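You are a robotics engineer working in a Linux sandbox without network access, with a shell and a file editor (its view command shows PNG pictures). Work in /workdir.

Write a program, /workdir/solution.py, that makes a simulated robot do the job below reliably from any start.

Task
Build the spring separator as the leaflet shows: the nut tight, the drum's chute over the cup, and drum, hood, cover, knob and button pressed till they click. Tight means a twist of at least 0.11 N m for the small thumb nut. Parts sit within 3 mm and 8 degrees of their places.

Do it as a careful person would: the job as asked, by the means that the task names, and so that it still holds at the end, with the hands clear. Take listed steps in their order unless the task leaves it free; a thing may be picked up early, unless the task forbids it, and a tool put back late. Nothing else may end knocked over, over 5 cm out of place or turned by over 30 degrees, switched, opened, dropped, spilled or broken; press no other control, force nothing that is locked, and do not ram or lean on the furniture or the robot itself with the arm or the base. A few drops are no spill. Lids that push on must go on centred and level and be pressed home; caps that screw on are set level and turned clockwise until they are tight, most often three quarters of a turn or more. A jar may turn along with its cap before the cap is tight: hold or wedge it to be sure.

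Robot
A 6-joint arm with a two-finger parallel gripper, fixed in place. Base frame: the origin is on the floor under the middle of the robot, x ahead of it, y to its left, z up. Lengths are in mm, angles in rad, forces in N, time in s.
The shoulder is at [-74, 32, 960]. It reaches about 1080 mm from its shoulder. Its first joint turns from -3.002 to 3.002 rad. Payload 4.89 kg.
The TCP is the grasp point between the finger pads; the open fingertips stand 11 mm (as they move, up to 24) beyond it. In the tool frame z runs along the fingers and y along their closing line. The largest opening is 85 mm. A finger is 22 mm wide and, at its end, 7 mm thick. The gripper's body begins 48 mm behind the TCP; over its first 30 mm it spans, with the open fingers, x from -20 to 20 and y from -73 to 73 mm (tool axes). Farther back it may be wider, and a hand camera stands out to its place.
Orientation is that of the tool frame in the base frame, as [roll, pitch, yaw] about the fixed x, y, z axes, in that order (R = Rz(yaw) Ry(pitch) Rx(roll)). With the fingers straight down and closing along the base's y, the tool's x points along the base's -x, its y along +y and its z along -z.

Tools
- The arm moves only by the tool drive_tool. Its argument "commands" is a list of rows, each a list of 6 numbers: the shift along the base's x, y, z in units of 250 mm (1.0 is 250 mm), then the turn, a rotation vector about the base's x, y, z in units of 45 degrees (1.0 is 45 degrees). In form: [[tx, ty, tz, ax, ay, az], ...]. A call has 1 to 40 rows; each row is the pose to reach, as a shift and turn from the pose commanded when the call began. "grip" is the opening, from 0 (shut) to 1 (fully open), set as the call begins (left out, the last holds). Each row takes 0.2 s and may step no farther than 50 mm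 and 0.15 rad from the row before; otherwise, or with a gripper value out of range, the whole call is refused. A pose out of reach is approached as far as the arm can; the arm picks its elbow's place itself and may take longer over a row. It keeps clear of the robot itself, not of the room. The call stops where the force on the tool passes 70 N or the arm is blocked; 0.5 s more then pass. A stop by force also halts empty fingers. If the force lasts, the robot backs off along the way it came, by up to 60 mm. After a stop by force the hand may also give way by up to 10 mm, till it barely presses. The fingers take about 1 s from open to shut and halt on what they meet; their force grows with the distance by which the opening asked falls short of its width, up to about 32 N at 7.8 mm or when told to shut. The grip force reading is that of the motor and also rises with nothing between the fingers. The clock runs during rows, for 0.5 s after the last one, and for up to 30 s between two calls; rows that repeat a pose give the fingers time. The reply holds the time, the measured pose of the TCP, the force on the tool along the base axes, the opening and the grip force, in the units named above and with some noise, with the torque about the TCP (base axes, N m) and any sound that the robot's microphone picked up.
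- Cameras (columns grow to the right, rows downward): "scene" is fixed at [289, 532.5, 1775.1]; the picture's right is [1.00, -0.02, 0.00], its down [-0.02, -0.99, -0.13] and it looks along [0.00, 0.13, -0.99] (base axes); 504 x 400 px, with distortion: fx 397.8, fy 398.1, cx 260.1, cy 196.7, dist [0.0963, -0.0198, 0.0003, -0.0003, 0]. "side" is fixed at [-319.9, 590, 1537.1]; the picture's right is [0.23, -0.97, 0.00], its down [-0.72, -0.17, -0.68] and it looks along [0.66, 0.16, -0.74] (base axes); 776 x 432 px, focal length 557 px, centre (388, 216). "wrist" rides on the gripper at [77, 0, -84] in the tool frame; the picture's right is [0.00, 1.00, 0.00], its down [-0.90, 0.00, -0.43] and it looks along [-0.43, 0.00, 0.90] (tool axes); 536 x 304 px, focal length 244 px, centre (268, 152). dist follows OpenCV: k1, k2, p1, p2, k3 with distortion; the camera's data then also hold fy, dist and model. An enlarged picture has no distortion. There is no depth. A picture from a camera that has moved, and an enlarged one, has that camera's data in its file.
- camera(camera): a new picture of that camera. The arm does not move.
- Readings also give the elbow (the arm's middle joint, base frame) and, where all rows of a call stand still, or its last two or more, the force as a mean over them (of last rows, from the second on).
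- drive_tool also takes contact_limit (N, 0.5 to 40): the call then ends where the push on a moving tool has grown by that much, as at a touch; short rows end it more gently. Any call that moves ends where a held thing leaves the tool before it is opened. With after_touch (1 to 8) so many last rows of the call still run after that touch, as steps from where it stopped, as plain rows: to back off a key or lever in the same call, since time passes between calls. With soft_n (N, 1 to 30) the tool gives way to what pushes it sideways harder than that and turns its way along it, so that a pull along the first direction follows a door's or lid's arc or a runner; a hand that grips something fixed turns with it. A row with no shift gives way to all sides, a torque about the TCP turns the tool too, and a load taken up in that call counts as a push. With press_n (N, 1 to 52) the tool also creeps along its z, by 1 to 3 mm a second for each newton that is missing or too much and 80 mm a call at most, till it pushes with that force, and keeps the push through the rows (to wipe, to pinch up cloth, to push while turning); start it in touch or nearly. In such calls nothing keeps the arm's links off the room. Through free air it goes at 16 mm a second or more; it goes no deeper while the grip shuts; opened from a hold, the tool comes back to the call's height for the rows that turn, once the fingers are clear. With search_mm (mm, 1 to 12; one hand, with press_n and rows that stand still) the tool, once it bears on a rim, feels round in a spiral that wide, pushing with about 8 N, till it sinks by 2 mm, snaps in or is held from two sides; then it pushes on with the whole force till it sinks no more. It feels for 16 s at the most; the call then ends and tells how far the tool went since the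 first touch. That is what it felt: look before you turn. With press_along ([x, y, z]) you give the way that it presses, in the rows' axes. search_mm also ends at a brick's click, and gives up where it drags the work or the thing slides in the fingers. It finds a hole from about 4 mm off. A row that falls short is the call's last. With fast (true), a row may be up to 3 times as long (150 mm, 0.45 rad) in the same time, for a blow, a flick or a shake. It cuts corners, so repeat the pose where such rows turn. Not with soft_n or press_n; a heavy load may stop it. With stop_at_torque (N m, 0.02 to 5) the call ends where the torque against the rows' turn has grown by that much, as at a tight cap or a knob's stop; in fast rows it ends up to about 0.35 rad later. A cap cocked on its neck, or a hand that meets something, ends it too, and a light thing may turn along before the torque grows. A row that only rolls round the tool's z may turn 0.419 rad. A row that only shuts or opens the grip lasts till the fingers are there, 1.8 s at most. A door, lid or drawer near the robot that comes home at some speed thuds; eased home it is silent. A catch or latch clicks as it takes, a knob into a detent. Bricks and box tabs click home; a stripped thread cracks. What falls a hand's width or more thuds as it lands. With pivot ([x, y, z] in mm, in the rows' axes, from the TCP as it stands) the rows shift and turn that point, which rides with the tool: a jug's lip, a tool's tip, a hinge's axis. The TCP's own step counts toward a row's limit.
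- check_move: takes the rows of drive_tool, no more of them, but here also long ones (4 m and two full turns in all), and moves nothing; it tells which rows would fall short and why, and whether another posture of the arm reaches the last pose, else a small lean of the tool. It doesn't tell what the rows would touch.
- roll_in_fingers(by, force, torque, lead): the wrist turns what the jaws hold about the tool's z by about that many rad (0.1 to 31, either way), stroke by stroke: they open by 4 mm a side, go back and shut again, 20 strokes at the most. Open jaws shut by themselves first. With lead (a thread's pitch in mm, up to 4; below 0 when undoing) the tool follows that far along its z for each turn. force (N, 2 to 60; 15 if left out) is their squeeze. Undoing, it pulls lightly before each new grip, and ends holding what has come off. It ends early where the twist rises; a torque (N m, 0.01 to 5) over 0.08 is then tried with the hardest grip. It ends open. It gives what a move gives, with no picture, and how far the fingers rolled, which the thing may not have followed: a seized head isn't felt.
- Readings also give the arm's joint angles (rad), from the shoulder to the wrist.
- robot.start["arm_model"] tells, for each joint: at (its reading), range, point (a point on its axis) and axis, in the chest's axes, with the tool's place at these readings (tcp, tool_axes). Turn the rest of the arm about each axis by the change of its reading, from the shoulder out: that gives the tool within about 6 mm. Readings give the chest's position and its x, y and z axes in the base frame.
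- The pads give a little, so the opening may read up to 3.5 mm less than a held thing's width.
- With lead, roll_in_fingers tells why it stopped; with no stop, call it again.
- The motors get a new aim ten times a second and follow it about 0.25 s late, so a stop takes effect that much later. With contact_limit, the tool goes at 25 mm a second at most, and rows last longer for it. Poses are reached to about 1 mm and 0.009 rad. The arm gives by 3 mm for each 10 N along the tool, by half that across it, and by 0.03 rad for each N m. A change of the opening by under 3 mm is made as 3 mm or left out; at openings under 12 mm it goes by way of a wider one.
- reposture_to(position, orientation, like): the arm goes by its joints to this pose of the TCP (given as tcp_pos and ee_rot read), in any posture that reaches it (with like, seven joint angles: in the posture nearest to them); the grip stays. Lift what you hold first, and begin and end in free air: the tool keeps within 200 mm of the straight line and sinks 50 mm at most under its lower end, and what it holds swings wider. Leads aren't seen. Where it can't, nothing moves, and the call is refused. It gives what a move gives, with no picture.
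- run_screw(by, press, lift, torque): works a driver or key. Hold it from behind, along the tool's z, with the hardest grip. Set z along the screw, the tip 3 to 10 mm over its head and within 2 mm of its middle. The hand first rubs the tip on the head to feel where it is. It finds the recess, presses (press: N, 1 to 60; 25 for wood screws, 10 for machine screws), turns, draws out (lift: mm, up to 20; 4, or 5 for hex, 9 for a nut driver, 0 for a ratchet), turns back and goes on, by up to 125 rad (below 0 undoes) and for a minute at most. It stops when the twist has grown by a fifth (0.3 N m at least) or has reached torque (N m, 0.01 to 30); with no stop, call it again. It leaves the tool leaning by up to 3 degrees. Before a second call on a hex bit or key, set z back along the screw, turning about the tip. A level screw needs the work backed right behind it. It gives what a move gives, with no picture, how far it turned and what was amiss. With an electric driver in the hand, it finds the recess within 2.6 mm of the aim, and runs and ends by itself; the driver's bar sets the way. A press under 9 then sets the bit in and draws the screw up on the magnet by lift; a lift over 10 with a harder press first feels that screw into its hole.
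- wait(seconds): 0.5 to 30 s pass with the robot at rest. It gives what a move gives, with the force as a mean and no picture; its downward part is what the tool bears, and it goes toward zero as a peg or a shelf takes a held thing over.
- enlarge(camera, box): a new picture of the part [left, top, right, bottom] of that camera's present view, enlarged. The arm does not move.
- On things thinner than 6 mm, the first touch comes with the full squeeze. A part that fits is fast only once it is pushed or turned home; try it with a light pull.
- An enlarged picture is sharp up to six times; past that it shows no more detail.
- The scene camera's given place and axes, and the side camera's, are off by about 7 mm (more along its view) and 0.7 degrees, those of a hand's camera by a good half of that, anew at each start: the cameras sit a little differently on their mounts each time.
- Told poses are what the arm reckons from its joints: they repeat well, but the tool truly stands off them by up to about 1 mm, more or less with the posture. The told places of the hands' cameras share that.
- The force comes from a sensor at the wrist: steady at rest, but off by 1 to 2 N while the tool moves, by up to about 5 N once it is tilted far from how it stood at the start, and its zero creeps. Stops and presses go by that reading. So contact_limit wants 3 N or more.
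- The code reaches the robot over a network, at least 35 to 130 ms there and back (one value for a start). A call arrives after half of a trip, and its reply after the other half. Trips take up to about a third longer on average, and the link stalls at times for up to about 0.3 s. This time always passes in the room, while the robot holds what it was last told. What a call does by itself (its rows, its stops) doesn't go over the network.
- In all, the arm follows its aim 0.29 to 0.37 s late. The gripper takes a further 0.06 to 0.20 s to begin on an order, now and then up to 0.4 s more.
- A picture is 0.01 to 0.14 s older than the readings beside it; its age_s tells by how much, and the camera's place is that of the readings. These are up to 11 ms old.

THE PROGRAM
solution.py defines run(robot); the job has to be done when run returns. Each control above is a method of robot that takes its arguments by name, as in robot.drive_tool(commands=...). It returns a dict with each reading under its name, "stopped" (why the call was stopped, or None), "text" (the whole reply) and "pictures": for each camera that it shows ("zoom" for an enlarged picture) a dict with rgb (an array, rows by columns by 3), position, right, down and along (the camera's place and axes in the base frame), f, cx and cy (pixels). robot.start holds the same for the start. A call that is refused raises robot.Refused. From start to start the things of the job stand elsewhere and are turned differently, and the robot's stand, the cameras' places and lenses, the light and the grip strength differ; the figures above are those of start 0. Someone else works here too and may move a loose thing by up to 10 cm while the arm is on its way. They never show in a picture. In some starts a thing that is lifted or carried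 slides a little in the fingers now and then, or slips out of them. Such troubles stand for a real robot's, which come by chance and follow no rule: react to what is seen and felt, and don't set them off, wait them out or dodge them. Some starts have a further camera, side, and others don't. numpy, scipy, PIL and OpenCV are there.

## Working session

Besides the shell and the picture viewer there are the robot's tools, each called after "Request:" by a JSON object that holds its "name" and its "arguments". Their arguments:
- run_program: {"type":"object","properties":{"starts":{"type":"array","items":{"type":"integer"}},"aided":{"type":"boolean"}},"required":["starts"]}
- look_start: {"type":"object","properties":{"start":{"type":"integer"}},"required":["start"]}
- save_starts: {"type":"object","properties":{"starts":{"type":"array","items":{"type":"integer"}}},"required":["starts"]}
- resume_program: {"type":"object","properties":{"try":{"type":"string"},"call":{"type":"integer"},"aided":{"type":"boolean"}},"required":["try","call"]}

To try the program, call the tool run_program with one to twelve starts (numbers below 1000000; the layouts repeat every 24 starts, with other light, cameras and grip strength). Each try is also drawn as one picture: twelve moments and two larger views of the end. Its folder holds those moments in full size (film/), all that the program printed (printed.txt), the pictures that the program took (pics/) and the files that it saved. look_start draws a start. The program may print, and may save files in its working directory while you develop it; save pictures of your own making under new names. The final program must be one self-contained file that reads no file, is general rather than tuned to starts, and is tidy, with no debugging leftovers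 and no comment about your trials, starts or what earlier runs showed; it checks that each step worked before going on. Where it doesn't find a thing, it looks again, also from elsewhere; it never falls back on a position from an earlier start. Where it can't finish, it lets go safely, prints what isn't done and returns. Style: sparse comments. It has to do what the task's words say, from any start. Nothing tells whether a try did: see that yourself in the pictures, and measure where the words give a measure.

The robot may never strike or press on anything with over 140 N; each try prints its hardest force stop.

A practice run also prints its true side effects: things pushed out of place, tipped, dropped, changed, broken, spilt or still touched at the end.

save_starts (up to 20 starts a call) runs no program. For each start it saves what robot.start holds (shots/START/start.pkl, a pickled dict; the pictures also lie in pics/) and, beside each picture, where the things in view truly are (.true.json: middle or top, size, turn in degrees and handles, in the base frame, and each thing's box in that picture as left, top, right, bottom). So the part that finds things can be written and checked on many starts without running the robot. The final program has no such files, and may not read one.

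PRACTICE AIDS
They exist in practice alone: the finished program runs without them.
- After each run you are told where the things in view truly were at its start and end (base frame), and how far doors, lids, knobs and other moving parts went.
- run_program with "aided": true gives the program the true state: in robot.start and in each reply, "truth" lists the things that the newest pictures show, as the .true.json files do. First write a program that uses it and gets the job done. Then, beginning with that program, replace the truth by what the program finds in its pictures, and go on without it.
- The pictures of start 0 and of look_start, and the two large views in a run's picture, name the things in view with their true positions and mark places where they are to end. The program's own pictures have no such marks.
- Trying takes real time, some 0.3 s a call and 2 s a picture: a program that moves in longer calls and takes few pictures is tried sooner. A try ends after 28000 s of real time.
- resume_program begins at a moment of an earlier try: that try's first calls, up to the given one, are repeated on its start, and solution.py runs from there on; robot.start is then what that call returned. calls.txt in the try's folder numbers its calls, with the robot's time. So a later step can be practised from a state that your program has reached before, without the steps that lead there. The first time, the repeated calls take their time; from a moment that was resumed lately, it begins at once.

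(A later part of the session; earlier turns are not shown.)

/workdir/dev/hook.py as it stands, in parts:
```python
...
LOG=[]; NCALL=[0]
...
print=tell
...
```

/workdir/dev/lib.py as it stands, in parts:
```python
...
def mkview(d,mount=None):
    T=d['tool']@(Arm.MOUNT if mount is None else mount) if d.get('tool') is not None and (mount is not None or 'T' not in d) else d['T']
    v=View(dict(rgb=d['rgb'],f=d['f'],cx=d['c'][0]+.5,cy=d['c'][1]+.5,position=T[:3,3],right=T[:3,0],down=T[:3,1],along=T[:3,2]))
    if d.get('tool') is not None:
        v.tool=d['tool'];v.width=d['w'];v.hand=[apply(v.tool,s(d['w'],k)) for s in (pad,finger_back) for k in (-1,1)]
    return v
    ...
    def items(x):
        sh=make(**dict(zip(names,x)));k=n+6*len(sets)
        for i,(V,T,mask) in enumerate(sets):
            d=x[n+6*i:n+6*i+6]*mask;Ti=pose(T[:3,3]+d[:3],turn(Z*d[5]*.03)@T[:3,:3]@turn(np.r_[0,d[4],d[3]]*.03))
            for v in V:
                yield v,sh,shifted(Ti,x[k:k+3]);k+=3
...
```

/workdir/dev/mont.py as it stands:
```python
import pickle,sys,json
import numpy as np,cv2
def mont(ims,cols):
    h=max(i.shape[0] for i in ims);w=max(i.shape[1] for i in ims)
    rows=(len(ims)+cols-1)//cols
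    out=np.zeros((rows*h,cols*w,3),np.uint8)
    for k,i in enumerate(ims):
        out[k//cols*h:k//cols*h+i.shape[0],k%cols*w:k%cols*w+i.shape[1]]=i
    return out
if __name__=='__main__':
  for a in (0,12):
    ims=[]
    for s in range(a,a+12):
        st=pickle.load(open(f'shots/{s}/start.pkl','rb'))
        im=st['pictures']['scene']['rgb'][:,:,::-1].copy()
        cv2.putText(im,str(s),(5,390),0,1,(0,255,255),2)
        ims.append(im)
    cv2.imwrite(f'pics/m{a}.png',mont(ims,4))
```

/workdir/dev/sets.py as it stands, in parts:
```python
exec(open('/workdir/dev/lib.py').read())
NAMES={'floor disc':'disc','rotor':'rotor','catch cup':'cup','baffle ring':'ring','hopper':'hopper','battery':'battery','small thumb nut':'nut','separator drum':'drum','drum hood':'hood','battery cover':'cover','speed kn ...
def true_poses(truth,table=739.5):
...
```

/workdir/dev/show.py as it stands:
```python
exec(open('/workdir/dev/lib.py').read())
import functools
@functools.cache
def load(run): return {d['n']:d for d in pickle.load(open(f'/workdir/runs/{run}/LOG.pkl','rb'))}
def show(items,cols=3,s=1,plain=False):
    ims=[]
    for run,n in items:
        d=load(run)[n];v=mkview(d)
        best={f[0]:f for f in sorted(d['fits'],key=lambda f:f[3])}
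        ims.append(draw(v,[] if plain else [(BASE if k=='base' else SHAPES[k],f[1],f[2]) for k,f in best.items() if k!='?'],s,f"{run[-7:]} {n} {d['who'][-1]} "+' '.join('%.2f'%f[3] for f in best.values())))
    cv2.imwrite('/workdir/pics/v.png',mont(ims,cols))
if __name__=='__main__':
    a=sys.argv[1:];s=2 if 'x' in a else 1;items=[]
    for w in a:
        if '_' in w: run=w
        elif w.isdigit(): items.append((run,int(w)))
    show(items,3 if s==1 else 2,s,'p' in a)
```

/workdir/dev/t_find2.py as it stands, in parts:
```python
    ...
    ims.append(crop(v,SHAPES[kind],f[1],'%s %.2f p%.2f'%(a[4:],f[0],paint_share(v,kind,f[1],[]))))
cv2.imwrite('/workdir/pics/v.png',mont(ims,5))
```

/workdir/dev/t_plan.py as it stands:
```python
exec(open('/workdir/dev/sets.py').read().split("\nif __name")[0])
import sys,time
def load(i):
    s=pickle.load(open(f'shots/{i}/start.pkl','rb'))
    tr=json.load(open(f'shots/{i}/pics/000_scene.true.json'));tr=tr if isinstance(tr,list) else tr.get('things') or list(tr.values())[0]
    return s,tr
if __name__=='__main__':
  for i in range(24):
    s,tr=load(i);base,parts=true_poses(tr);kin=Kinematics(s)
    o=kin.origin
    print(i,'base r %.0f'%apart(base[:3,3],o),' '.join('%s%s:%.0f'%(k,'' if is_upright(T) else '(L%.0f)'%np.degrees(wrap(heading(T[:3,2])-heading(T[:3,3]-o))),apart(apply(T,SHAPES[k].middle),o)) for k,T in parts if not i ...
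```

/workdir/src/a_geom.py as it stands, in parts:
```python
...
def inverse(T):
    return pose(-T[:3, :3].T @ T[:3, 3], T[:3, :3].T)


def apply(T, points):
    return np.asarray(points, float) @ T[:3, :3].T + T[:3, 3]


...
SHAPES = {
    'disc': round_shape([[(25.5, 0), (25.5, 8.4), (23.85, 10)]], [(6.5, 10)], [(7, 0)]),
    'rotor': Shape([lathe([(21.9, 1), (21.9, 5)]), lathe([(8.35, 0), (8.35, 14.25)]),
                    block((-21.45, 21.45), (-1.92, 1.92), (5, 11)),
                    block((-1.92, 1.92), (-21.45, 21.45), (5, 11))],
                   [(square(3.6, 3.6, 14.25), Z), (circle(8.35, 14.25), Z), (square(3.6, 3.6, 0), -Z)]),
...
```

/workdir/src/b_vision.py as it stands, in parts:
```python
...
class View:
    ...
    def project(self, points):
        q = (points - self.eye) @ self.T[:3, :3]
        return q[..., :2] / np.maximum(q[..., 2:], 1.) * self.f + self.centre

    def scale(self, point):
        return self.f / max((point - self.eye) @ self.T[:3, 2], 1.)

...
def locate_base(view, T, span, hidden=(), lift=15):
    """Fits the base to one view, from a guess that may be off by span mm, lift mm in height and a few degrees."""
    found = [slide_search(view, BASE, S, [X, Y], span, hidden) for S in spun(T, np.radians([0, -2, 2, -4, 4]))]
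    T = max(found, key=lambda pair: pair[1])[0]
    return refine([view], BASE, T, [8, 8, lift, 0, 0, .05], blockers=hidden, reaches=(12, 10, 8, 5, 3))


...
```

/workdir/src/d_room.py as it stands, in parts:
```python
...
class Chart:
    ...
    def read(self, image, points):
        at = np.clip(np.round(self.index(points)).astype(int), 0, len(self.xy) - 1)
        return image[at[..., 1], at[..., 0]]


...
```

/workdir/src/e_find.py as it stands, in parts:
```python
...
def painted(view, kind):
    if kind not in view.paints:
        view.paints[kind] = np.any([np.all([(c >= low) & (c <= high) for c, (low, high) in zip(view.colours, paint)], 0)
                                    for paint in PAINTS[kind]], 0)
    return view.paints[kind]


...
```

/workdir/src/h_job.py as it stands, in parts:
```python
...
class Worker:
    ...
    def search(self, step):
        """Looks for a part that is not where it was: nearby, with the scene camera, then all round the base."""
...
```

```bash
cd /workdir && grep -A14 "^survey" runs/017_start124/log.txt | cut -c1-90; python - <<'EOF'
import pickle
L=pickle.load(open('runs/017_start124/LOG.pkl','rb'))
print([(d['n'],d['who'][-1]) for d in L[:22]])
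EOF
cat src/b_vision.py | sed -n 1,140p
```

```text
survey 
   disc [ -0.05 594.35 739.69] yaw 0.0 tilt 0.0
   rotor [ 83.68 619.68 739.69] yaw 23.5 tilt 0.0
   nut [513.92 808.35 739.69] yaw 0.0 tilt 0.0
   rear battery [372.42 795.27 739.69] yaw 0.0 tilt 0.0
   front battery [287.2  585.12 739.69] yaw 0.0 tilt 0.0
   button [428.17 579.79 739.69] yaw 0.0 tilt 0.0
   knob [322.5  638.08 739.69] yaw 0.0 tilt 0.0
   cover [388.71 853.4  760.69] yaw 59.4 tilt 90.0
   cup [399.06 694.9  739.19] yaw 0.0 tilt 0.0
   drum [292.46 900.6  769.21] yaw -19.1 tilt 90.0
   ring [-28.89 747.5  739.69] yaw 0.0 tilt 0.0
   hood [ 78.59 866.34 739.69] yaw 0.0 tilt 0.0
   hopper [170.64 892.91 739.69] yaw 0.0 tilt 0.0 cpu 68.3
next_move ('disc', True, 0.7, 51, 'lean', 0, 0, 'q6', array([0.4 , 0.94]), array([142.89, 
--
survey 
   nut [464.28 542.48 751.04] yaw 9.0 tilt 90.0
   rear battery [372.38 795.19 739.69] yaw 0.0 tilt 0.0
   front battery [287.22 584.95 739.69] yaw 0.0 tilt 0.0
   button [428.22 579.8  739.69] yaw 0.0 tilt 0.0
   knob [310.3  825.74 750.69] yaw 78.6 tilt 90.0
   cover [388.7  853.31 760.69] yaw 59.4 tilt 90.0
   cup [399.1  694.81 739.19] yaw 0.0 tilt 0.0
   drum [292.44 900.54 769.21] yaw -19.4 tilt 90.0
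   ring [-28.93 747.47 739.69] yaw 0.0 tilt 0.0
   hood [ 78.57 866.32 739.69] yaw 0.0 tilt 0.0
   hopper [170.64 892.88 739.69] yaw 0.0 tilt 0.0 cpu 115.2
next_move ('nut', False, 8.7, 22.6, 'lean', 0, 0, 'q6', array([0.57, 0.27]), array([-17.59
next_move ('nut', False, 8.7, 22.6, 'lean', 0, 0, 'q6', array([0.57, 0.27]), array([-17.59
  #109 drive t=191 10 {'grip': 1.0} [486.4, 546.0, 845.4] F [-0.4, -0.2, -0.1] M [0.02, -0
--
survey 
   knob [ 39.54 661.39 750.69] yaw -53.9 tilt 90.0
   cover [388.75 853.4  760.69] yaw 59.5 tilt 90.0
   cup [399.13 694.86 739.19] yaw 0.0 tilt 0.0
   drum [ 23.32 625.72 739.69] yaw 39.5 tilt 0.0
   ring [-28.97 747.52 739.69] yaw 0.0 tilt 0.0
   hood [ 78.6  866.28 739.69] yaw 0.0 tilt 0.0
   hopper [170.64 892.84 739.69] yaw 0.0 tilt 0.0 cpu 96.5
next_move ('knob', False, inf) cpu 0.5
next_move ('ring', False, 0.9, 59.1, 'lean', 0, 0, 'q6', array([-1.11, -0.28]), array([204
next_move ('ring', False, 0.9, 59.1, 'lean', 0, 0, 'q6', array([-1.11, -0.28]), array([204
  #244 drive t=539 20 {'grip': 1.0} [-42.6, 755.2, 851.2] F [-0.1, -0.4, 0.3] M [0.06, -0.
  @245 inspect ring fit 0.99 [-27.63 747.33 739.93] yaw 0.0 tilt 0.0
  @245 inspect ring fit 0.99 [-27.63 747.33 739.93] yaw 0.0 tilt 0.0
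  @245 inspect ring support 0.99 [-27.63 747.33 739.93] yaw 0.0 tilt 0.0
--
survey 
   knob [ 39.54 661.42 750.69] yaw -54.0 tilt 90.0
   cover [388.74 853.41 760.69] yaw 59.5 tilt 90.0
   cup [399.13 694.86 739.19] yaw 0.0 tilt 0.0
   drum [ 23.32 625.71 739.69] yaw 39.6 tilt 0.0
   ring [204.65 605.43 739.69] yaw 0.0 tilt 0.0
   hood [ 78.6  866.29 739.69] yaw 0.0 tilt 0.0
   hopper [170.64 892.85 739.69] yaw 0.0 tilt 0.0 cpu 101.9
next_move ('knob', False, inf) cpu 0.5
next_move ('knob', False, inf) cpu 0.5
  #278 drive t=604 10 {'grip': 1.0} [44.0, 669.3, 845.4] F [-0.5, -0.4, 0.2] M [0.05, -0.1
  @279 inspect knob fit 0.00 [ 54.13 664.82 750.69] yaw 30.0 tilt 90.0
  @279 inspect knob fit 0.00 [ 54.13 664.82 750.69] yaw 30.0 tilt 90.0
TROUBLE 279 knob the knob is not where it should be
  #280 drive t=606 4 {} [44.0, 669.1, 915.0] F [-0.6, -0.3, 0.0] M [0.04, -0.1, -0.01] w 8
--
survey 
   knob [322.46 638.02 739.69] yaw 0.0 tilt 0.0
   cover [388.74 853.41 760.69] yaw 59.5 tilt 90.0
   cup [399.13 694.87 739.19] yaw 0.0 tilt 0.0
   drum [ 23.3  625.73 739.69] yaw 39.5 tilt 0.0
   ring [204.65 605.43 739.69] yaw 0.0 tilt 0.0
   hood [ 78.6  866.3  739.69] yaw 0.0 tilt 0.0
   hopper [170.64 892.84 739.69] yaw 0.0 tilt 0.0 cpu 109.3
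next_move ('knob', True, 1.5, 22, 'lean', 0, 0, 'q6', array([-0.59, -0.31]), array([283.15
next_move ('knob', True, 1.5, 22, 'lean', 0, 0, 'q6', array([-0.59, -0.31]), array([283.15
  #298 drive t=649 14 {'grip': 1.0} [322.6, 653.0, 840.8] F [-0.8, 0.2, -0.1] M [-0.03, -0
  @299 inspect knob fit 0.66 [322.6  638.53 739.84] yaw 0.0 tilt 0.0
  @299 inspect knob fit 0.66 [322.6  638.53 739.84] yaw 0.0 tilt 0.0
  @299 inspect knob support 0.74 [322.6  638.53 739.84] yaw 0.0 tilt 0.0
next_move ('knob', True, 1.5, 22, 'lean', 0, 0, 'q6', array([-0.59, -0.31]), array([283.15
[(1, 'scene_base'), (2, 'scene_base'), (4, 'calibrate'), (6, 'calibrate'), (9, 'calibrate'), (10, 'calibrate'), (12, 'scene_base'), (13, 'scene_base'), (14, 'survey'), (15, 'survey'), (16, 'survey'), (17, 'survey'), (18, 'survey'), (19, 'survey'), (20, 'survey'), (21, 'survey'), (22, 'survey'), (24, 'inspect'), (27, 'inspect'), (32, 'check_hold'), (33, 'check_base'), (34, 'check_base')]


# ---------------------------------------------------------------- pictures and outline fitting

WOOD = np.float32([.235, -.24, 0])


class View:
    """One picture with its camera's pose (columns: right, down, along)."""

    def __init__(self, picture, T=None):
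        self.rgb = np.ascontiguousarray(picture['rgb'])
        self.f = picture['f']
        self.centre = np.array([picture['cx'], picture['cy']]) - .5
        self.size = np.array(self.rgb.shape[1::-1])
        axes = np.stack([picture[k] for k in ('right', 'down', 'along')], 1)
        self.told = pose(picture['position'], Rotation.from_matrix(axes).as_matrix())
        self.T = self.told if T is None else T
        if np.any(picture.get('dist', 0)):
            K = np.array([[self.f, 0, self.centre[0]], [0, picture.get('fy', self.f), self.centre[1]], [0, 0, 1]])
            plain = K.copy()
            plain[1, 1] = self.f
            self.rgb = cv2.undistort(self.rgb, K, np.asarray(picture['dist'], float), None, plain)
        lab = cv2.cvtColor(self.rgb.astype(np.float32) / 255, cv2.COLOR_RGB2Lab)
        self.lab = cv2.GaussianBlur(lab * np.float32([1, 1.4, 1.4]), (0, 0), .8)
        self.hand = []
        self.blurs, self.paints = {}, {}

    @property
    def eye(self):
        return self.T[:3, 3]

    @cached_property
    def tint(self):
        """Per pixel: red against green, blue against green, and lightness; balanced on the table's wood."""
        r, g, b = np.moveaxis(np.log(cv2.GaussianBlur(np.float32(self.rgb), (0, 0), .8) + 8), -1, 0)
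        tint = np.stack([r - g, b - g, (r + g + b) / 3], -1)
        some = tint[::4, ::4].reshape(-1, 3)
        wood = np.float32([.28, -.27, np.median(some[:, 2])])
        for within in (.16, .11, .07, .05):
            near = np.linalg.norm(some[:, :2] - wood[:2], axis=1) < within
            if near.mean() > .04:
                wood = np.median(some[near], 0)
        return tint - wood + WOOD

    @cached_property
    def colours(self):
        """Hue (degrees), saturation and lightness."""
        u, v, light = np.moveaxis(self.tint, -1, 0)
        return np.degrees(np.arctan2(v, u)), np.hypot(u, v), light

    def blurred(self, by):
        if by not in self.blurs:
            self.blurs[by] = cv2.GaussianBlur(self.lab, (0, 0), by)
        return self.blurs[by]

    def mask(self, solids, grow=0):
        """The pixels that the solids cover."""
        mask = np.zeros(self.rgb.shape[:2], np.uint8)
        for solid in solids:
            uv = np.clip(self.project(solid), -2e4, 2e4)
            cv2.fillConvexPoly(mask, np.int32(np.round(uv[hull_order(uv)])), 1)
        return cv2.dilate(mask, np.ones((2 * grow + 1,) * 2)) > 0

    def project(self, points):
        q = (points - self.eye) @ self.T[:3, :3]
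        return q[..., :2] / np.maximum(q[..., 2:], 1.) * self.f + self.centre

    def scale(self, point):
        return self.f / max((point - self.eye) @ self.T[:3, 2], 1.)

    def holds(self, uv, border=3):
        u, v = uv[..., 0], uv[..., 1]
        return (u > border) & (v > border) & (u < self.size[0] - 1 - border) & (v < self.size[1] - 1 - border)

    def pull(self, points, normals):
        """How far each point moves along its normal in the picture, per mm in the room."""
        q = (points - self.eye) @ self.T[:3, :3]
        g = np.c_[normals, -(normals * q[:, :2]).sum(1) / q[:, 2]] * (self.f / q[:, 2:])
        return g @ self.T[:3, :3].T

    def contrast(self, uv, normals, reach, step=.5):
        """The edge strength along each normal, from -reach to reach px."""
        s = np.arange(-reach - 1, reach + 1 + step / 2, step)
        along = np.c_[-normals[:, 1], normals[:, 0]]
        at = uv[:, None] + normals[:, None] * s[None, :, None]
        colour = sum(sample(self.lab, at + k * along[:, None]) for k in (-1.5, 0, 1.5)) / 3
        n = int(round(1 / step))
        return s[n:-n], np.linalg.norm(colour[:, 2 * n:] - colour[:, :-2 * n], axis=2) / 2


def sample(image, uv):
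    uv = np.float32(uv)
    flat = uv if uv.ndim == 3 else uv[None]
    out = cv2.remap(image, flat[..., 0], flat[..., 1], cv2.INTER_LINEAR, borderMode=cv2.BORDER_REPLICATE)
    return out if uv.ndim == 3 else out[0]


def hull_order(uv):
    return cv2.convexHull(np.float32(uv), returnPoints=False)[:, 0]


def depth_in(hull, uv):
    """How far inside a convex polygon the points lie, in px."""
    side = unit(np.roll(hull, -1, 0) - hull)
    return (side[:, 0] * (uv[:, 1:] - hull[:, 1]) - side[:, 1] * (uv[:, :1] - hull[:, 0])).min(1)


def trace(view, points, step):
    """Evenly spaced samples along a closed line: their places in the room and normals in the picture."""
    uv = view.project(points)
    side = np.roll(uv, -1, 0) - uv
    length = np.maximum(np.linalg.norm(side, axis=1), 1e-6)
    ends = np.r_[0, np.cumsum(length)]
    s = np.arange(step / 2, ends[-1], max(step, ends[-1] / 160))
    i = np.searchsorted(ends, s, 'right') - 1
    t = ((s - ends[i]) / length[i])[:, None]
    return points[i] * (1 - t) + np.roll(points, -1, 0)[i] * t, side[i, ::-1] * [1, -1] / length[i, None]


def outline(view, shape, T, blockers=(), step=4.):
    """The shape's edges that the view should show."""
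    rims = [s[hull_order(view.project(s))] for s in shape.at(T)]
    hulls = [view.project(r) for r in rims[:len(shape.solids)]]
    points, normals = [], []
    for i, rim in enumerate(rims):
        p, n = trace(view, rim, step)
        uv, keep = view.project(p), np.ones(len(p), bool)
        for j, hull in enumerate(hulls):
            if j != i and not (shape.piled and j == 0):
                keep &= depth_in(hull, uv) < -1
        points.append(p[keep])
        normals.append(n[keep])
    for loop, side in shape.loops:
        loop = apply(T, loop)
        p, n = trace(view, loop, step)
        facing = unit(p - loop.mean(0)) if side is None else T[:3, :3] @ side
        keep = (unit(view.eye - p) * facing).sum(1) > .15
        points.append(p[keep])
        normals.append(n[keep])
```

```bash
cd /workdir && python dev/show.py 017_start124 14 15 16 17 18 19 20 21 22 p && cp pics/v.png pics/v1.png && sed -n '/next_move (.knob/,/finish (.knob/p' runs/017_start124/log.txt | cut -c1-150 | head -40
```

```text
next_move ('knob', False, inf) cpu 0.5
next_move ('drum', False, 4.9, 59.2, 'lean', 32, 58, 'q6', array([-0.06, -0.65]), array([ 24.81, 625.78])) cpu 0.1
next_move ('drum', False, 4.9, 59.2, 'lean', 32, 58, 'q6', array([-0.06, -0.65]), array([ 24.81, 625.78])) cpu 0.1
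  #210 drive t=462 9 {'grip': 1.0} [265.4, 824.5, 898.6] F [0.7, 0.3, 1.6] M [-0.16, 0.09, 0.05] w 84.7 0.1
  @211 inspect drum fit 0.76 [292.3  900.78 770.01] yaw -19.4 tilt 90.0
  @211 inspect drum fit 0.76 [292.3  900.78 770.01] yaw -19.4 tilt 90.0
  @211 inspect drum support 0.93 [292.3  900.78 770.01] yaw -19.4 tilt 90.0
next_move ('drum', False, 4.8, 59.2, 'lean', 32, 58, 'q6', array([-0.06, -0.65]), array([ 24.81, 625.78])) cpu 0.1
  #212 drive t=465 3 {'grip': 0.87} [271.0, 841.8, 846.2] F [0.5, 0.6, 2.2] M [-0.22, 0.14, 0.02] w 74.8 0.1
  #213 drive t=466 3 {} [270.9, 841.4, 831.1] F [0.8, 0.7, 1.8] M [-0.2, 0.13, 0.05] w 74.8 0.1
  @214 inspect drum fit 0.80 [292.39 901.19 770.09] yaw -19.3 tilt 90.0
  @214 inspect drum support 0.94 [292.39 901.19 770.09] yaw -19.3 tilt 90.0
  #215 drive t=470 9 {'contact_limit': 7} [282.2, 873.0, 779.3] F [0.5, 0.1, 1.9] M [-0.15, 0.12, 0.06] w 74.8 0.0
  #216 drive t=472 1 {'grip': 0.0} [282.1, 872.9, 779.4] F [0.9, 0.4, 2.2] M [-0.2, 0.16, 0.07] w 59.6 33.8
  #217 drive t=473 1 {} [282.7, 872.0, 798.9] F [0.7, 0.4, 0.9] M [-0.15, 0.13, 0.03] w 59.6 33.7
  #218 drive t=479 27 {} [17.0, 630.3, 804.6] F [2.1, 0.8, -1.1] M [-0.1, 0.12, -0.25] w 59.6 34.1
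  @219 check_hold drum support 0.95 [ 25.18 625.9  774.26] yaw 39.8 tilt 0.1
hold drum True shift [ 0.29 -0.2   0.22] turn [-0.09  0.07  0.23]
  #220 drive t=480 2 {} [16.1, 629.8, 775.5] F [1.9, 0.7, -1.2] M [-0.09, 0.11, -0.21] w 59.6 34.0
  #221 drive t=482 7 {'contact_limit': 3.5} [16.3, 629.8, 770.3] F [2.1, 1.0, 0.1] M [-0.09, 0.09, -0.27] w 59.6 34.4 stopped in row 5: the force on t
  #222 drive t=483 1 {'grip': 0.87} [16.4, 629.8, 770.4] F [1.7, 0.9, -0.5] M [-0.11, 0.11, -0.23] w 74.4 0.2
  #223 drive t=485 7 {} [-85.1, 683.4, 842.0] F [2.0, 0.4, -0.9] M [-0.08, 0.08, -0.21] w 74.4 0.0
next_move ('knob', False, 2.4, 22, 'lean', 0, 0, 'q6', array([-0.25,  1.2 ]), array([156.01, 606.  ])) cpu 0.6
next_move ('knob', False, 2.4, 22, 'lean', 0, 0, 'q6', array([-0.25,  1.2 ]), array([156.01, 606.  ])) cpu 0.5
  #224 drive t=490 16 {'grip': 1.0} [314.7, 848.9, 845.5] F [-0.3, -0.2, 0.3] M [0.03, -0.06, 0.01] w 85.1 0.0
  @225 inspect knob fit 0.00 [292.63 825.56 750.69] yaw -78.0 tilt 90.0
  @225 inspect knob fit 0.00 [292.63 825.56 750.69] yaw -78.0 tilt 90.0
TROUBLE 225 knob the knob is not where it should be
  #226 drive t=492 4 {} [314.5, 849.4, 915.0] F [-0.9, -0.4, 0.0] M [0.07, -0.13, -0.03] w 85.1 0.1
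  #227 drive t=494 3 {'grip': 1.0} [312.8, 837.5, 969.9] F [-0.3, -0.2, -0.1] M [0.03, -0.04, 0.0] w 85.1 0.1
  @228 look_around knob fit 0.00 [308.54 798.59 739.69] yaw 0.0 tilt 0.0
  @228 look_around knob fit 0.19 [526.31 730.47 750.56] yaw 83.3 tilt 90.0
  @228 look_around knob fit 0.02 [309.12 750.76 739.71] yaw 0.0 tilt 0.0
  @230 look_around knob fit 0.00 [233.42 800.87 739.69] yaw 0.0 tilt 0.0
  @231 look_around knob fit 0.19 [216.14 999.08 750.64] yaw -102.8 tilt 90.0
  @231 look_around knob fit 0.25 [223.79 981.62 750.64] yaw -153.6 tilt 90.0
  @231 look_around knob fit 0.12 [189.37 993.07 757.27] yaw 0.0 tilt 180.0
  @231 look_around knob fit 0.25 [ 184.08 1003.1   750.67] yaw 109.3 tilt 90.0
  @230 look_around knob fit 0.38 [276.4  790.92 798.89] yaw 0.0 tilt 180.0
  @228 look_around knob fit 0.18 [312.62 791.38 792.28] yaw -179.6 tilt 90.0
```

View /workdir/pics/v1.png

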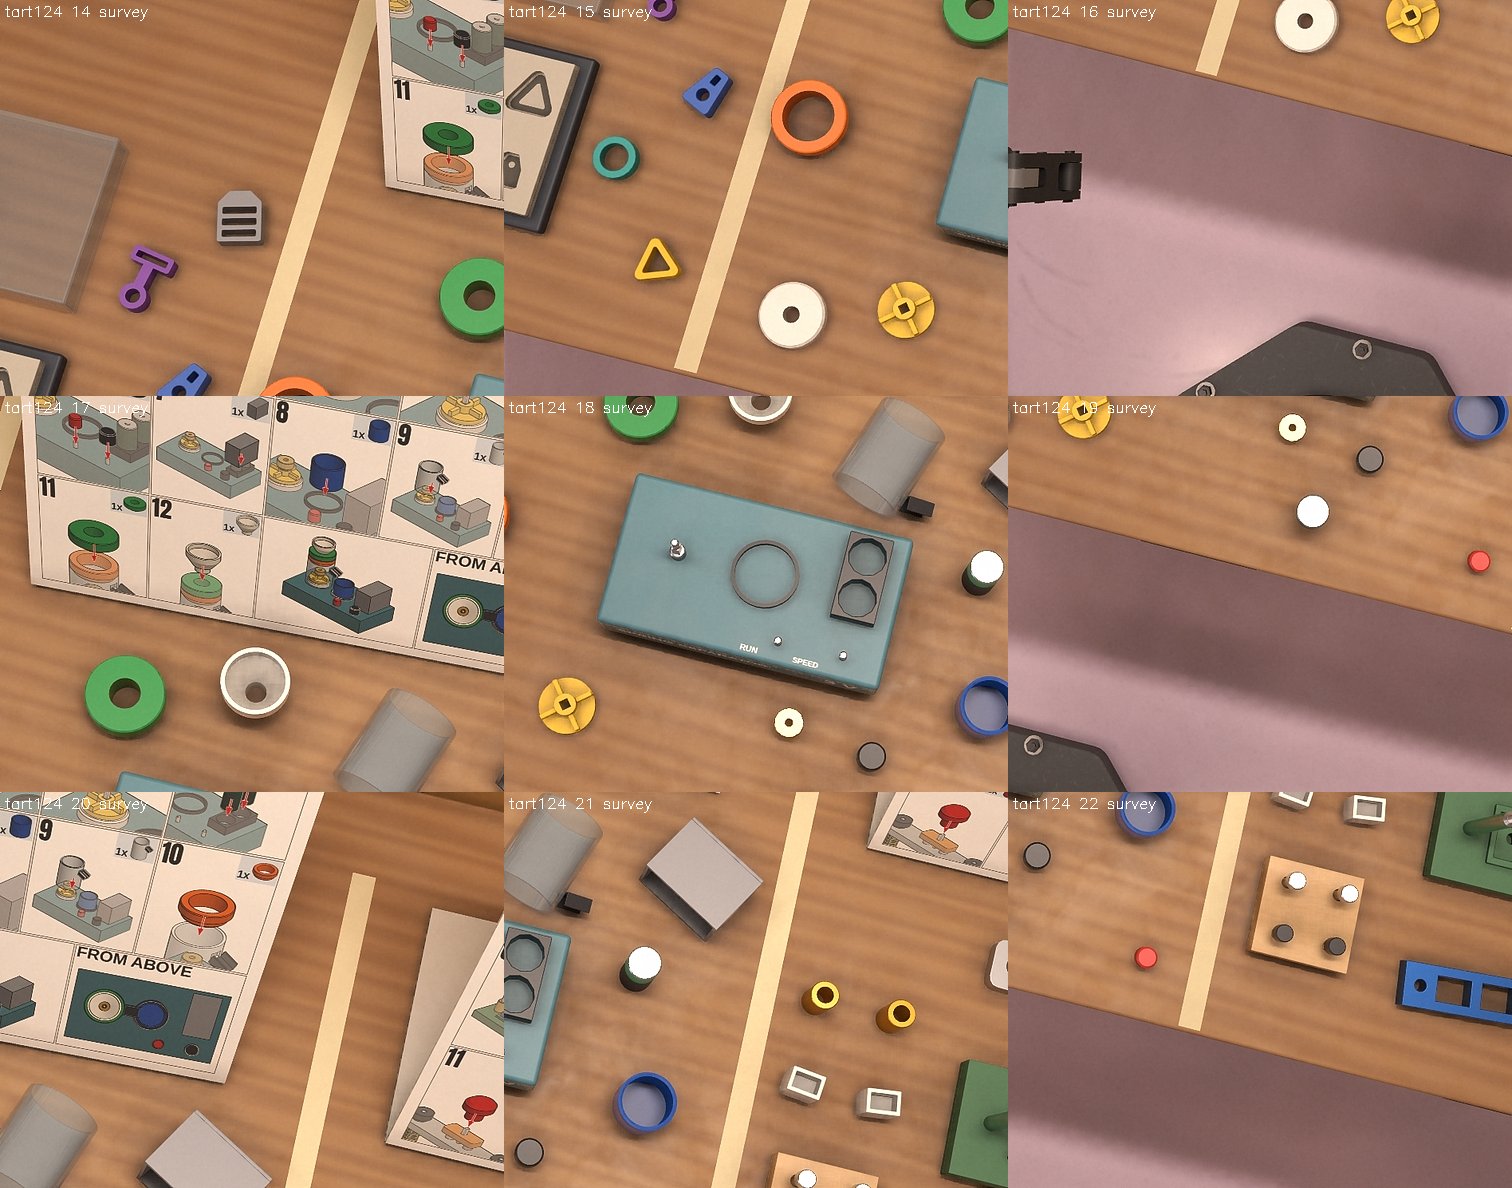

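```bash
cd /workdir && sed -n 140,240p src/b_vision.py; cat dev/t_find.py; python - <<'EOF'
import re,glob,collections,numpy as np
D=collections.defaultdict(list);bad=[]
for f in sorted(glob.glob('runs/01[67]_*/log.txt')):
    L=open(f).read().splitlines()
    for i,l in enumerate(L):
        m=re.match(r'  @(\d+) inspect (\w+) support ([\d.]+)',l)
        if m:
            fit=float(re.search(r'fit ([\d.]+)',L[i-1])[1]);sup=float(m[3])
            if L[i+1].startswith('TROUBLE'): bad.append((f[5:17],m[1],m[2],fit,sup))
            else: D[m[2]].append((fit,sup,f[5:17],m[1]))
for k,v in D.items(): print(k,len(v),'fit',[x[0] for x in sorted(v)[:5]],'sup',sorted(x[1] for x in v)[:5],sorted(v)[0][2:],sorted(v,key=lambda x:x[1])[0][2:])
print(bad)
EOF
```

```text
        normals.append(n[keep])
    points, normals = np.vstack(points), np.vstack(normals)
    uv = view.project(points)
    keep = view.holds(uv)
    for solid in [*blockers, *view.hand]:
        seen = view.project(solid)
        keep &= (depth_in(seen[hull_order(seen)], uv) < -2.5) | (points[:, 2] > solid[:, 2].max())
    return points[keep], normals[keep]


def find_edges(view, points, normals, reach):
    """Per sample, the offset in px of the clearest edge nearby, and its strength."""
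    s, g = view.contrast(view.project(points), normals, reach + 1)
    peak = (g[:, 1:-1] >= g[:, :-2]) & (g[:, 1:-1] > g[:, 2:])
    worth = peak * np.sqrt(g[:, 1:-1]) * np.exp(-(s[1:-1] / reach) ** 2)
    j, i = worth.argmax(1) + 1, np.arange(len(points))
    a, b, c = g[i, j - 1], g[i, j], g[i, j + 1]
    fine = np.clip(.5 * (a - c) / np.minimum(a - 2 * b + c, -1e-6), -1, 1)
    return s[j] + fine * .5, b * (worth.max(1) > 0)


def edge_terms(view, shape, T, blockers, reach):
    points, normals = outline(view, shape, T, blockers)
    if len(points) < 8:
        return np.zeros((0, 3)), np.zeros((0, 3)), np.zeros(0), np.zeros(0)
    offset, strength = find_edges(view, points, normals, reach)
    weight = (strength > .7) / (1 + (offset / max(reach / 3, .7)) ** 2)
    return points, view.pull(points, normals), offset, weight


def borne_out(view, shape, T, blockers=(), within=1.6):
    """For each of the shape's edge samples, how strongly the picture shows it."""
    points, normals = outline(view, shape, T, blockers)
    if len(points) < 10:
        return np.zeros(10)
    offset, strength = find_edges(view, points, normals, 2 * within + 1)
    return strength * (abs(offset) < within)


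def support(view, shape, T, blockers=(), within=1.6):
    return float(np.mean(borne_out(view, shape, T, blockers, within) > .7))


def slide_search(view, shape, T, ways, span, blockers=(), step=None):
    """The shift along two ways, within span mm, that lays the outline on the strongest edges."""
    scale = view.scale(T[:3, 3])
    step = step or max(1.5 / scale, span / 25)
    coarse = max(1., round(step * scale / .75) / 2)
    points, normals = outline(view, shape, T, blockers, 4 * coarse)
    if len(points) < 10:
        return T, 0.
    grid = np.arange(-span, span + step / 2, step)
    shifts = np.stack(np.meshgrid(grid, grid), -1).reshape(-1, 2) @ np.array(ways)
    q = np.float32((points - view.eye) @ view.T[:3, :3]) + np.float32(shifts @ view.T[:3, :3])[:, None]
    at = q[..., :2] * (view.f / np.maximum(q[..., 2:], 1)) + np.float32(view.centre)
    lab, across = view.blurred(.7 * coarse), np.float32(normals * coarse)
    change = sample(lab, at + across) - sample(lab, at - across)
    g = np.sqrt(np.einsum('ijk,ijk->ij', change, change))
    score = (g / (g + 6) * view.holds(at)).mean(1)
    best = score.argmax()
    return shifted(T, shifts[best]), float(score[best])


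def refine(views, shape, T, spread, frame=np.eye(3), blockers=(), reaches=(8, 5, 3, 2, 2)):
    """Fits a pose. spread: how far it may move (mm) and turn (rad) along the frame's axes."""
    spread = np.asarray(spread, float)
    moved = np.zeros(6)
    for reach in reaches:
        pivot = apply(T, shape.middle)
        A, b = np.eye(6), -moved
        for view in views:
            points, g, offset, weight = edge_terms(view, shape, T, blockers, reach)
            J = np.c_[g @ frame, np.cross(points - pivot, g) @ frame] * spread
            weight = weight * .15
            A, b = A + J.T @ (J * weight[:, None]), b + J.T @ (offset * weight)
        step = np.linalg.solve(A, b)
        moved += step
        step = step * spread
        T = pose(pivot + frame @ step[:3], turn(frame @ step[3:])) @ pose(-pivot) @ T
    return T


def locate_base(view, T, span, hidden=(), lift=15):
    """Fits the base to one view, from a guess that may be off by span mm, lift mm in height and a few degrees."""
    found = [slide_search(view, BASE, S, [X, Y], span, hidden) for S in spun(T, np.radians([0, -2, 2, -4, 4]))]
    T = max(found, key=lambda pair: pair[1])[0]
    return refine([view], BASE, T, [8, 8, lift, 0, 0, .05], blockers=hidden, reaches=(12, 10, 8, 5, 3))


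def mount_step(mount, base, sightings):
    """One step of the joint fit of camera mount and base. sightings: (view, on the base?, edge terms)."""
    prior = np.array([4, 4, 4, .008, .008, .008, 20, 20, 20, .1])
    off = inverse(Arm.MOUNT) @ mount
    A = np.diag(prior ** -2.)
    b = -np.r_[off[:3, 3], Rotation.from_matrix(off[:3, :3]).as_rotvec(), np.zeros(4)] / prior ** 2
    for view, on_base, (points, g, offset, weight) in sightings:
        R = view.T[:3, :3]
        J = np.c_[-g @ R, -np.cross(points - view.eye, g) @ R,
                  g * on_base, np.cross(points - base[:3, 3], g)[:, 2] * on_base]
        weight = weight * .15
        A, b = A + J.T @ (J * weight[:, None]), b + J.T @ (offset * weight)
exec(open('/workdir/dev/sets.py').read().split("\nif __name")[0])
import time
from multiprocessing import Pool
S=pickle.load(open('/workdir/dev/sets.pkl','rb'))
def one(k):
    cv2.setNumThreads(1)
    s=S[k];t0=time.time()
    base,parts=true_poses(s['scene'][0]['truth'])
    V=[mkview(d) for d in s['scene'][1:]]
    B=locate_base(V[4],base,30);C=base@inverse(B)
    for v in V: v.T=C@v.T
    ch=Chart(base[:3,3],400,2.5);out=k+'\n  '
    for kind in list(PAINTS)[1:]:
        F=sightings(V,kind,ch,739.5,BASE.at(base));sh=SHAPES[kind]
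        tr=[T for n,T in parts if n==kind];used=set();txt=''
        for T in tr:
            m=[(i,f) for i,f in enumerate(F) if np.linalg.norm((apply(f[1],sh.middle)-apply(T,sh.middle))[:2])<14]
            used|={i for i,f in m}
            if not m: txt+=' MISS';continue
            f=m[0][1];e=np.linalg.norm((apply(f[1],sh.middle)-apply(T,sh.middle))[:2]);a=np.degrees(angle(f[1][:3,2],T[:3,2]))
            txt+=' %.2f'%f[0]+(' e%.0f'%e if e>4 else '')+(' A%.0f'%a if a>8 else '')
        fa=[f for i,f in enumerate(F) if i not in used]
        if fa and fa[0][0]>.35:
            p=apply(fa[0][1],sh.middle)[:2];n,T=min(parts,key=lambda x:np.linalg.norm(apply(x[1],SHAPES[x[0]].middle)[:2]-p))
            txt+='/%.2f'%fa[0][0]+(n[:3] if np.linalg.norm(apply(T,SHAPES[n].middle)[:2]-p)<40 else '@%d'%np.linalg.norm(p-base[:2,3]))
        out+=kind[:3]+txt+'; '
    return out+'%.0fs'%(time.time()-t0)
with Pool(2) as p:
    for o in p.imap(one,sys.argv[1:] or list(S)): print(o)
disc 40 fit [0.91, 0.93, 0.94, 0.95, 0.97] sup [0.94, 0.95, 0.95, 0.97, 0.97] ('017_start123', '24') ('016_start23/', '24')
rotor 41 fit [0.87, 0.89, 0.92, 0.93, 0.94] sup [0.87, 0.89, 0.93, 0.94, 0.94] ('016_start18/', '45') ('016_start18/', '45')
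nut 51 fit [0.7, 0.71, 0.75, 0.8, 0.82] sup [0.8, 0.85, 0.86, 0.88, 0.9] ('016_start23/', '93') ('016_start23/', '105')
battery 93 fit [0.47, 0.49, 0.5, 0.52, 0.58] sup [0.79, 0.81, 0.82, 0.82, 0.82] ('017_start120', '141') ('017_start120', '120')
button 40 fit [0.76, 0.78, 0.79, 0.8, 0.8] sup [0.82, 0.82, 0.83, 0.83, 0.84] ('016_start20/', '160') ('016_start20/', '160')
knob 42 fit [0.55, 0.56, 0.61, 0.63, 0.65] sup [0.68, 0.74, 0.78, 0.79, 0.8] ('017_start124', '302') ('016_start16/', '159')
cover 116 fit [0.63, 0.69, 0.71, 0.72, 0.72] sup [0.71, 0.73, 0.75, 0.79, 0.79] ('016_start18/', '198') ('016_start18/', '198')
cup 42 fit [0.92, 0.97, 0.98, 0.98, 0.98] sup [0.99, 0.99, 0.99, 0.99, 0.99] ('017_start130', '255') ('016_start16/', '241')
drum 98 fit [0.51, 0.56, 0.58, 0.59, 0.6] sup [0.65, 0.66, 0.67, 0.69, 0.71] ('016_start18/', '280') ('016_start16/', '296')
ring 44 fit [0.89, 0.97, 0.98, 0.99, 0.99] sup [0.97, 0.99, 0.99, 0.99, 0.99] ('016_start20/', '347') ('016_start7/l', '348')
hood 38 fit [0.95, 0.96, 0.97, 0.97, 0.98] sup [0.95, 0.96, 0.97, 0.97, 0.98] ('016_start16/', '362') ('016_start16/', '362')
hopper 46 fit [0.76, 0.8, 0.91, 0.92, 0.94] sup [0.96, 0.97, 0.97, 0.98, 0.98] ('017_start124', '504') ('016_start20/', '398')
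[('017_start124', '66', 'nut', 0.36, 0.43), ('017_start124', '74', 'nut', 0.33, 0.4), ('017_start124', '82', 'nut', 0.32, 0.53), ('017_start124', '90', 'nut', 0.32, 0.53)]
```

```bash
cd /workdir && cat > dev/mkset.py <<'EOF'
exec(open('/workdir/dev/t_plan.py').read().split("\nif __name")[0])
import os
S=pickle.load(open('/workdir/dev/surveys.pkl','rb')) if os.path.exists('/workdir/dev/surveys.pkl') else {}
old=pickle.load(open('/workdir/dev/sets.pkl','rb'))
def add(k,recs,truth):
    base,parts=true_poses(truth);V=[mkview(d) for d in recs]
    B=locate_base(V[4],base,30);C=base@inverse(B)
    S[k]=dict(base=base,parts=parts,recs=[dict(rgb=d['rgb'],f=d['f'],c=d['c'],T=C@v.T) for d,v in zip(recs,V)])
for k,s in old.items():
    if k not in S: add(k,s['scene'][1:],s['scene'][0]['truth'])
for run in sorted(glob.glob('/workdir/runs/0*_*/LOG.pkl')):
    k=run.split('/')[-2]
    if k<'016' or k in S: continue
    L=[d for d in pickle.load(open(run,'rb')) if d['who'][-1]=='survey'][:9]
    if len(L)==9 and L[0]['n']<40: add(k,L,load(int(k.split('start')[1])%24)[1])
pickle.dump(S,open('/workdir/dev/surveys.pkl','wb'));print(len(S))
EOF
python dev/mkset.py; cat > dev/t_crop.py <<'EOF'
exec(open('/workdir/dev/lib.py').read())
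S=pickle.load(open('/workdir/dev/surveys.pkl','rb'))
rows=[]
for kind in sys.argv[1:]:
  ims=[]
  for k,s in S.items():
    V=[mkview(d) for d in s['recs']];T=next(T for n,T in s['parts'] if n==kind);m=apply(T,SHAPES[kind].middle)
    v=min(V,key=lambda v:abs(v.project(m)/v.size-.5).max());u=v.project(m);r=SHAPES[kind].span*.75*v.scale(m)
    M=np.float32([[r/36,0,u[0]-r],[0,r/36,u[1]-r]])
    f=lambda a:cv2.warpAffine(a,M,(72,72),flags=cv2.WARP_INVERSE_MAP|cv2.INTER_LINEAR)
    im=np.vstack([f(v.rgb[:,:,::-1].copy()),f(np.uint8(painted(v,kind))[...,None].repeat(3,2)*255)]);cv2.putText(im,k.split('start')[1],(0,82),0,.4,(0,0,255),1);ims.append(im)
  while len(ims)%20: ims.append(ims[0]*0)
  rows+=[np.hstack(ims[i:i+20]) for i in range(0,len(ims),20)]
cv2.imwrite('/workdir/pics/v.png',np.vstack(rows))
EOF
python dev/t_crop.py nut knob battery button
```

```text
36
```

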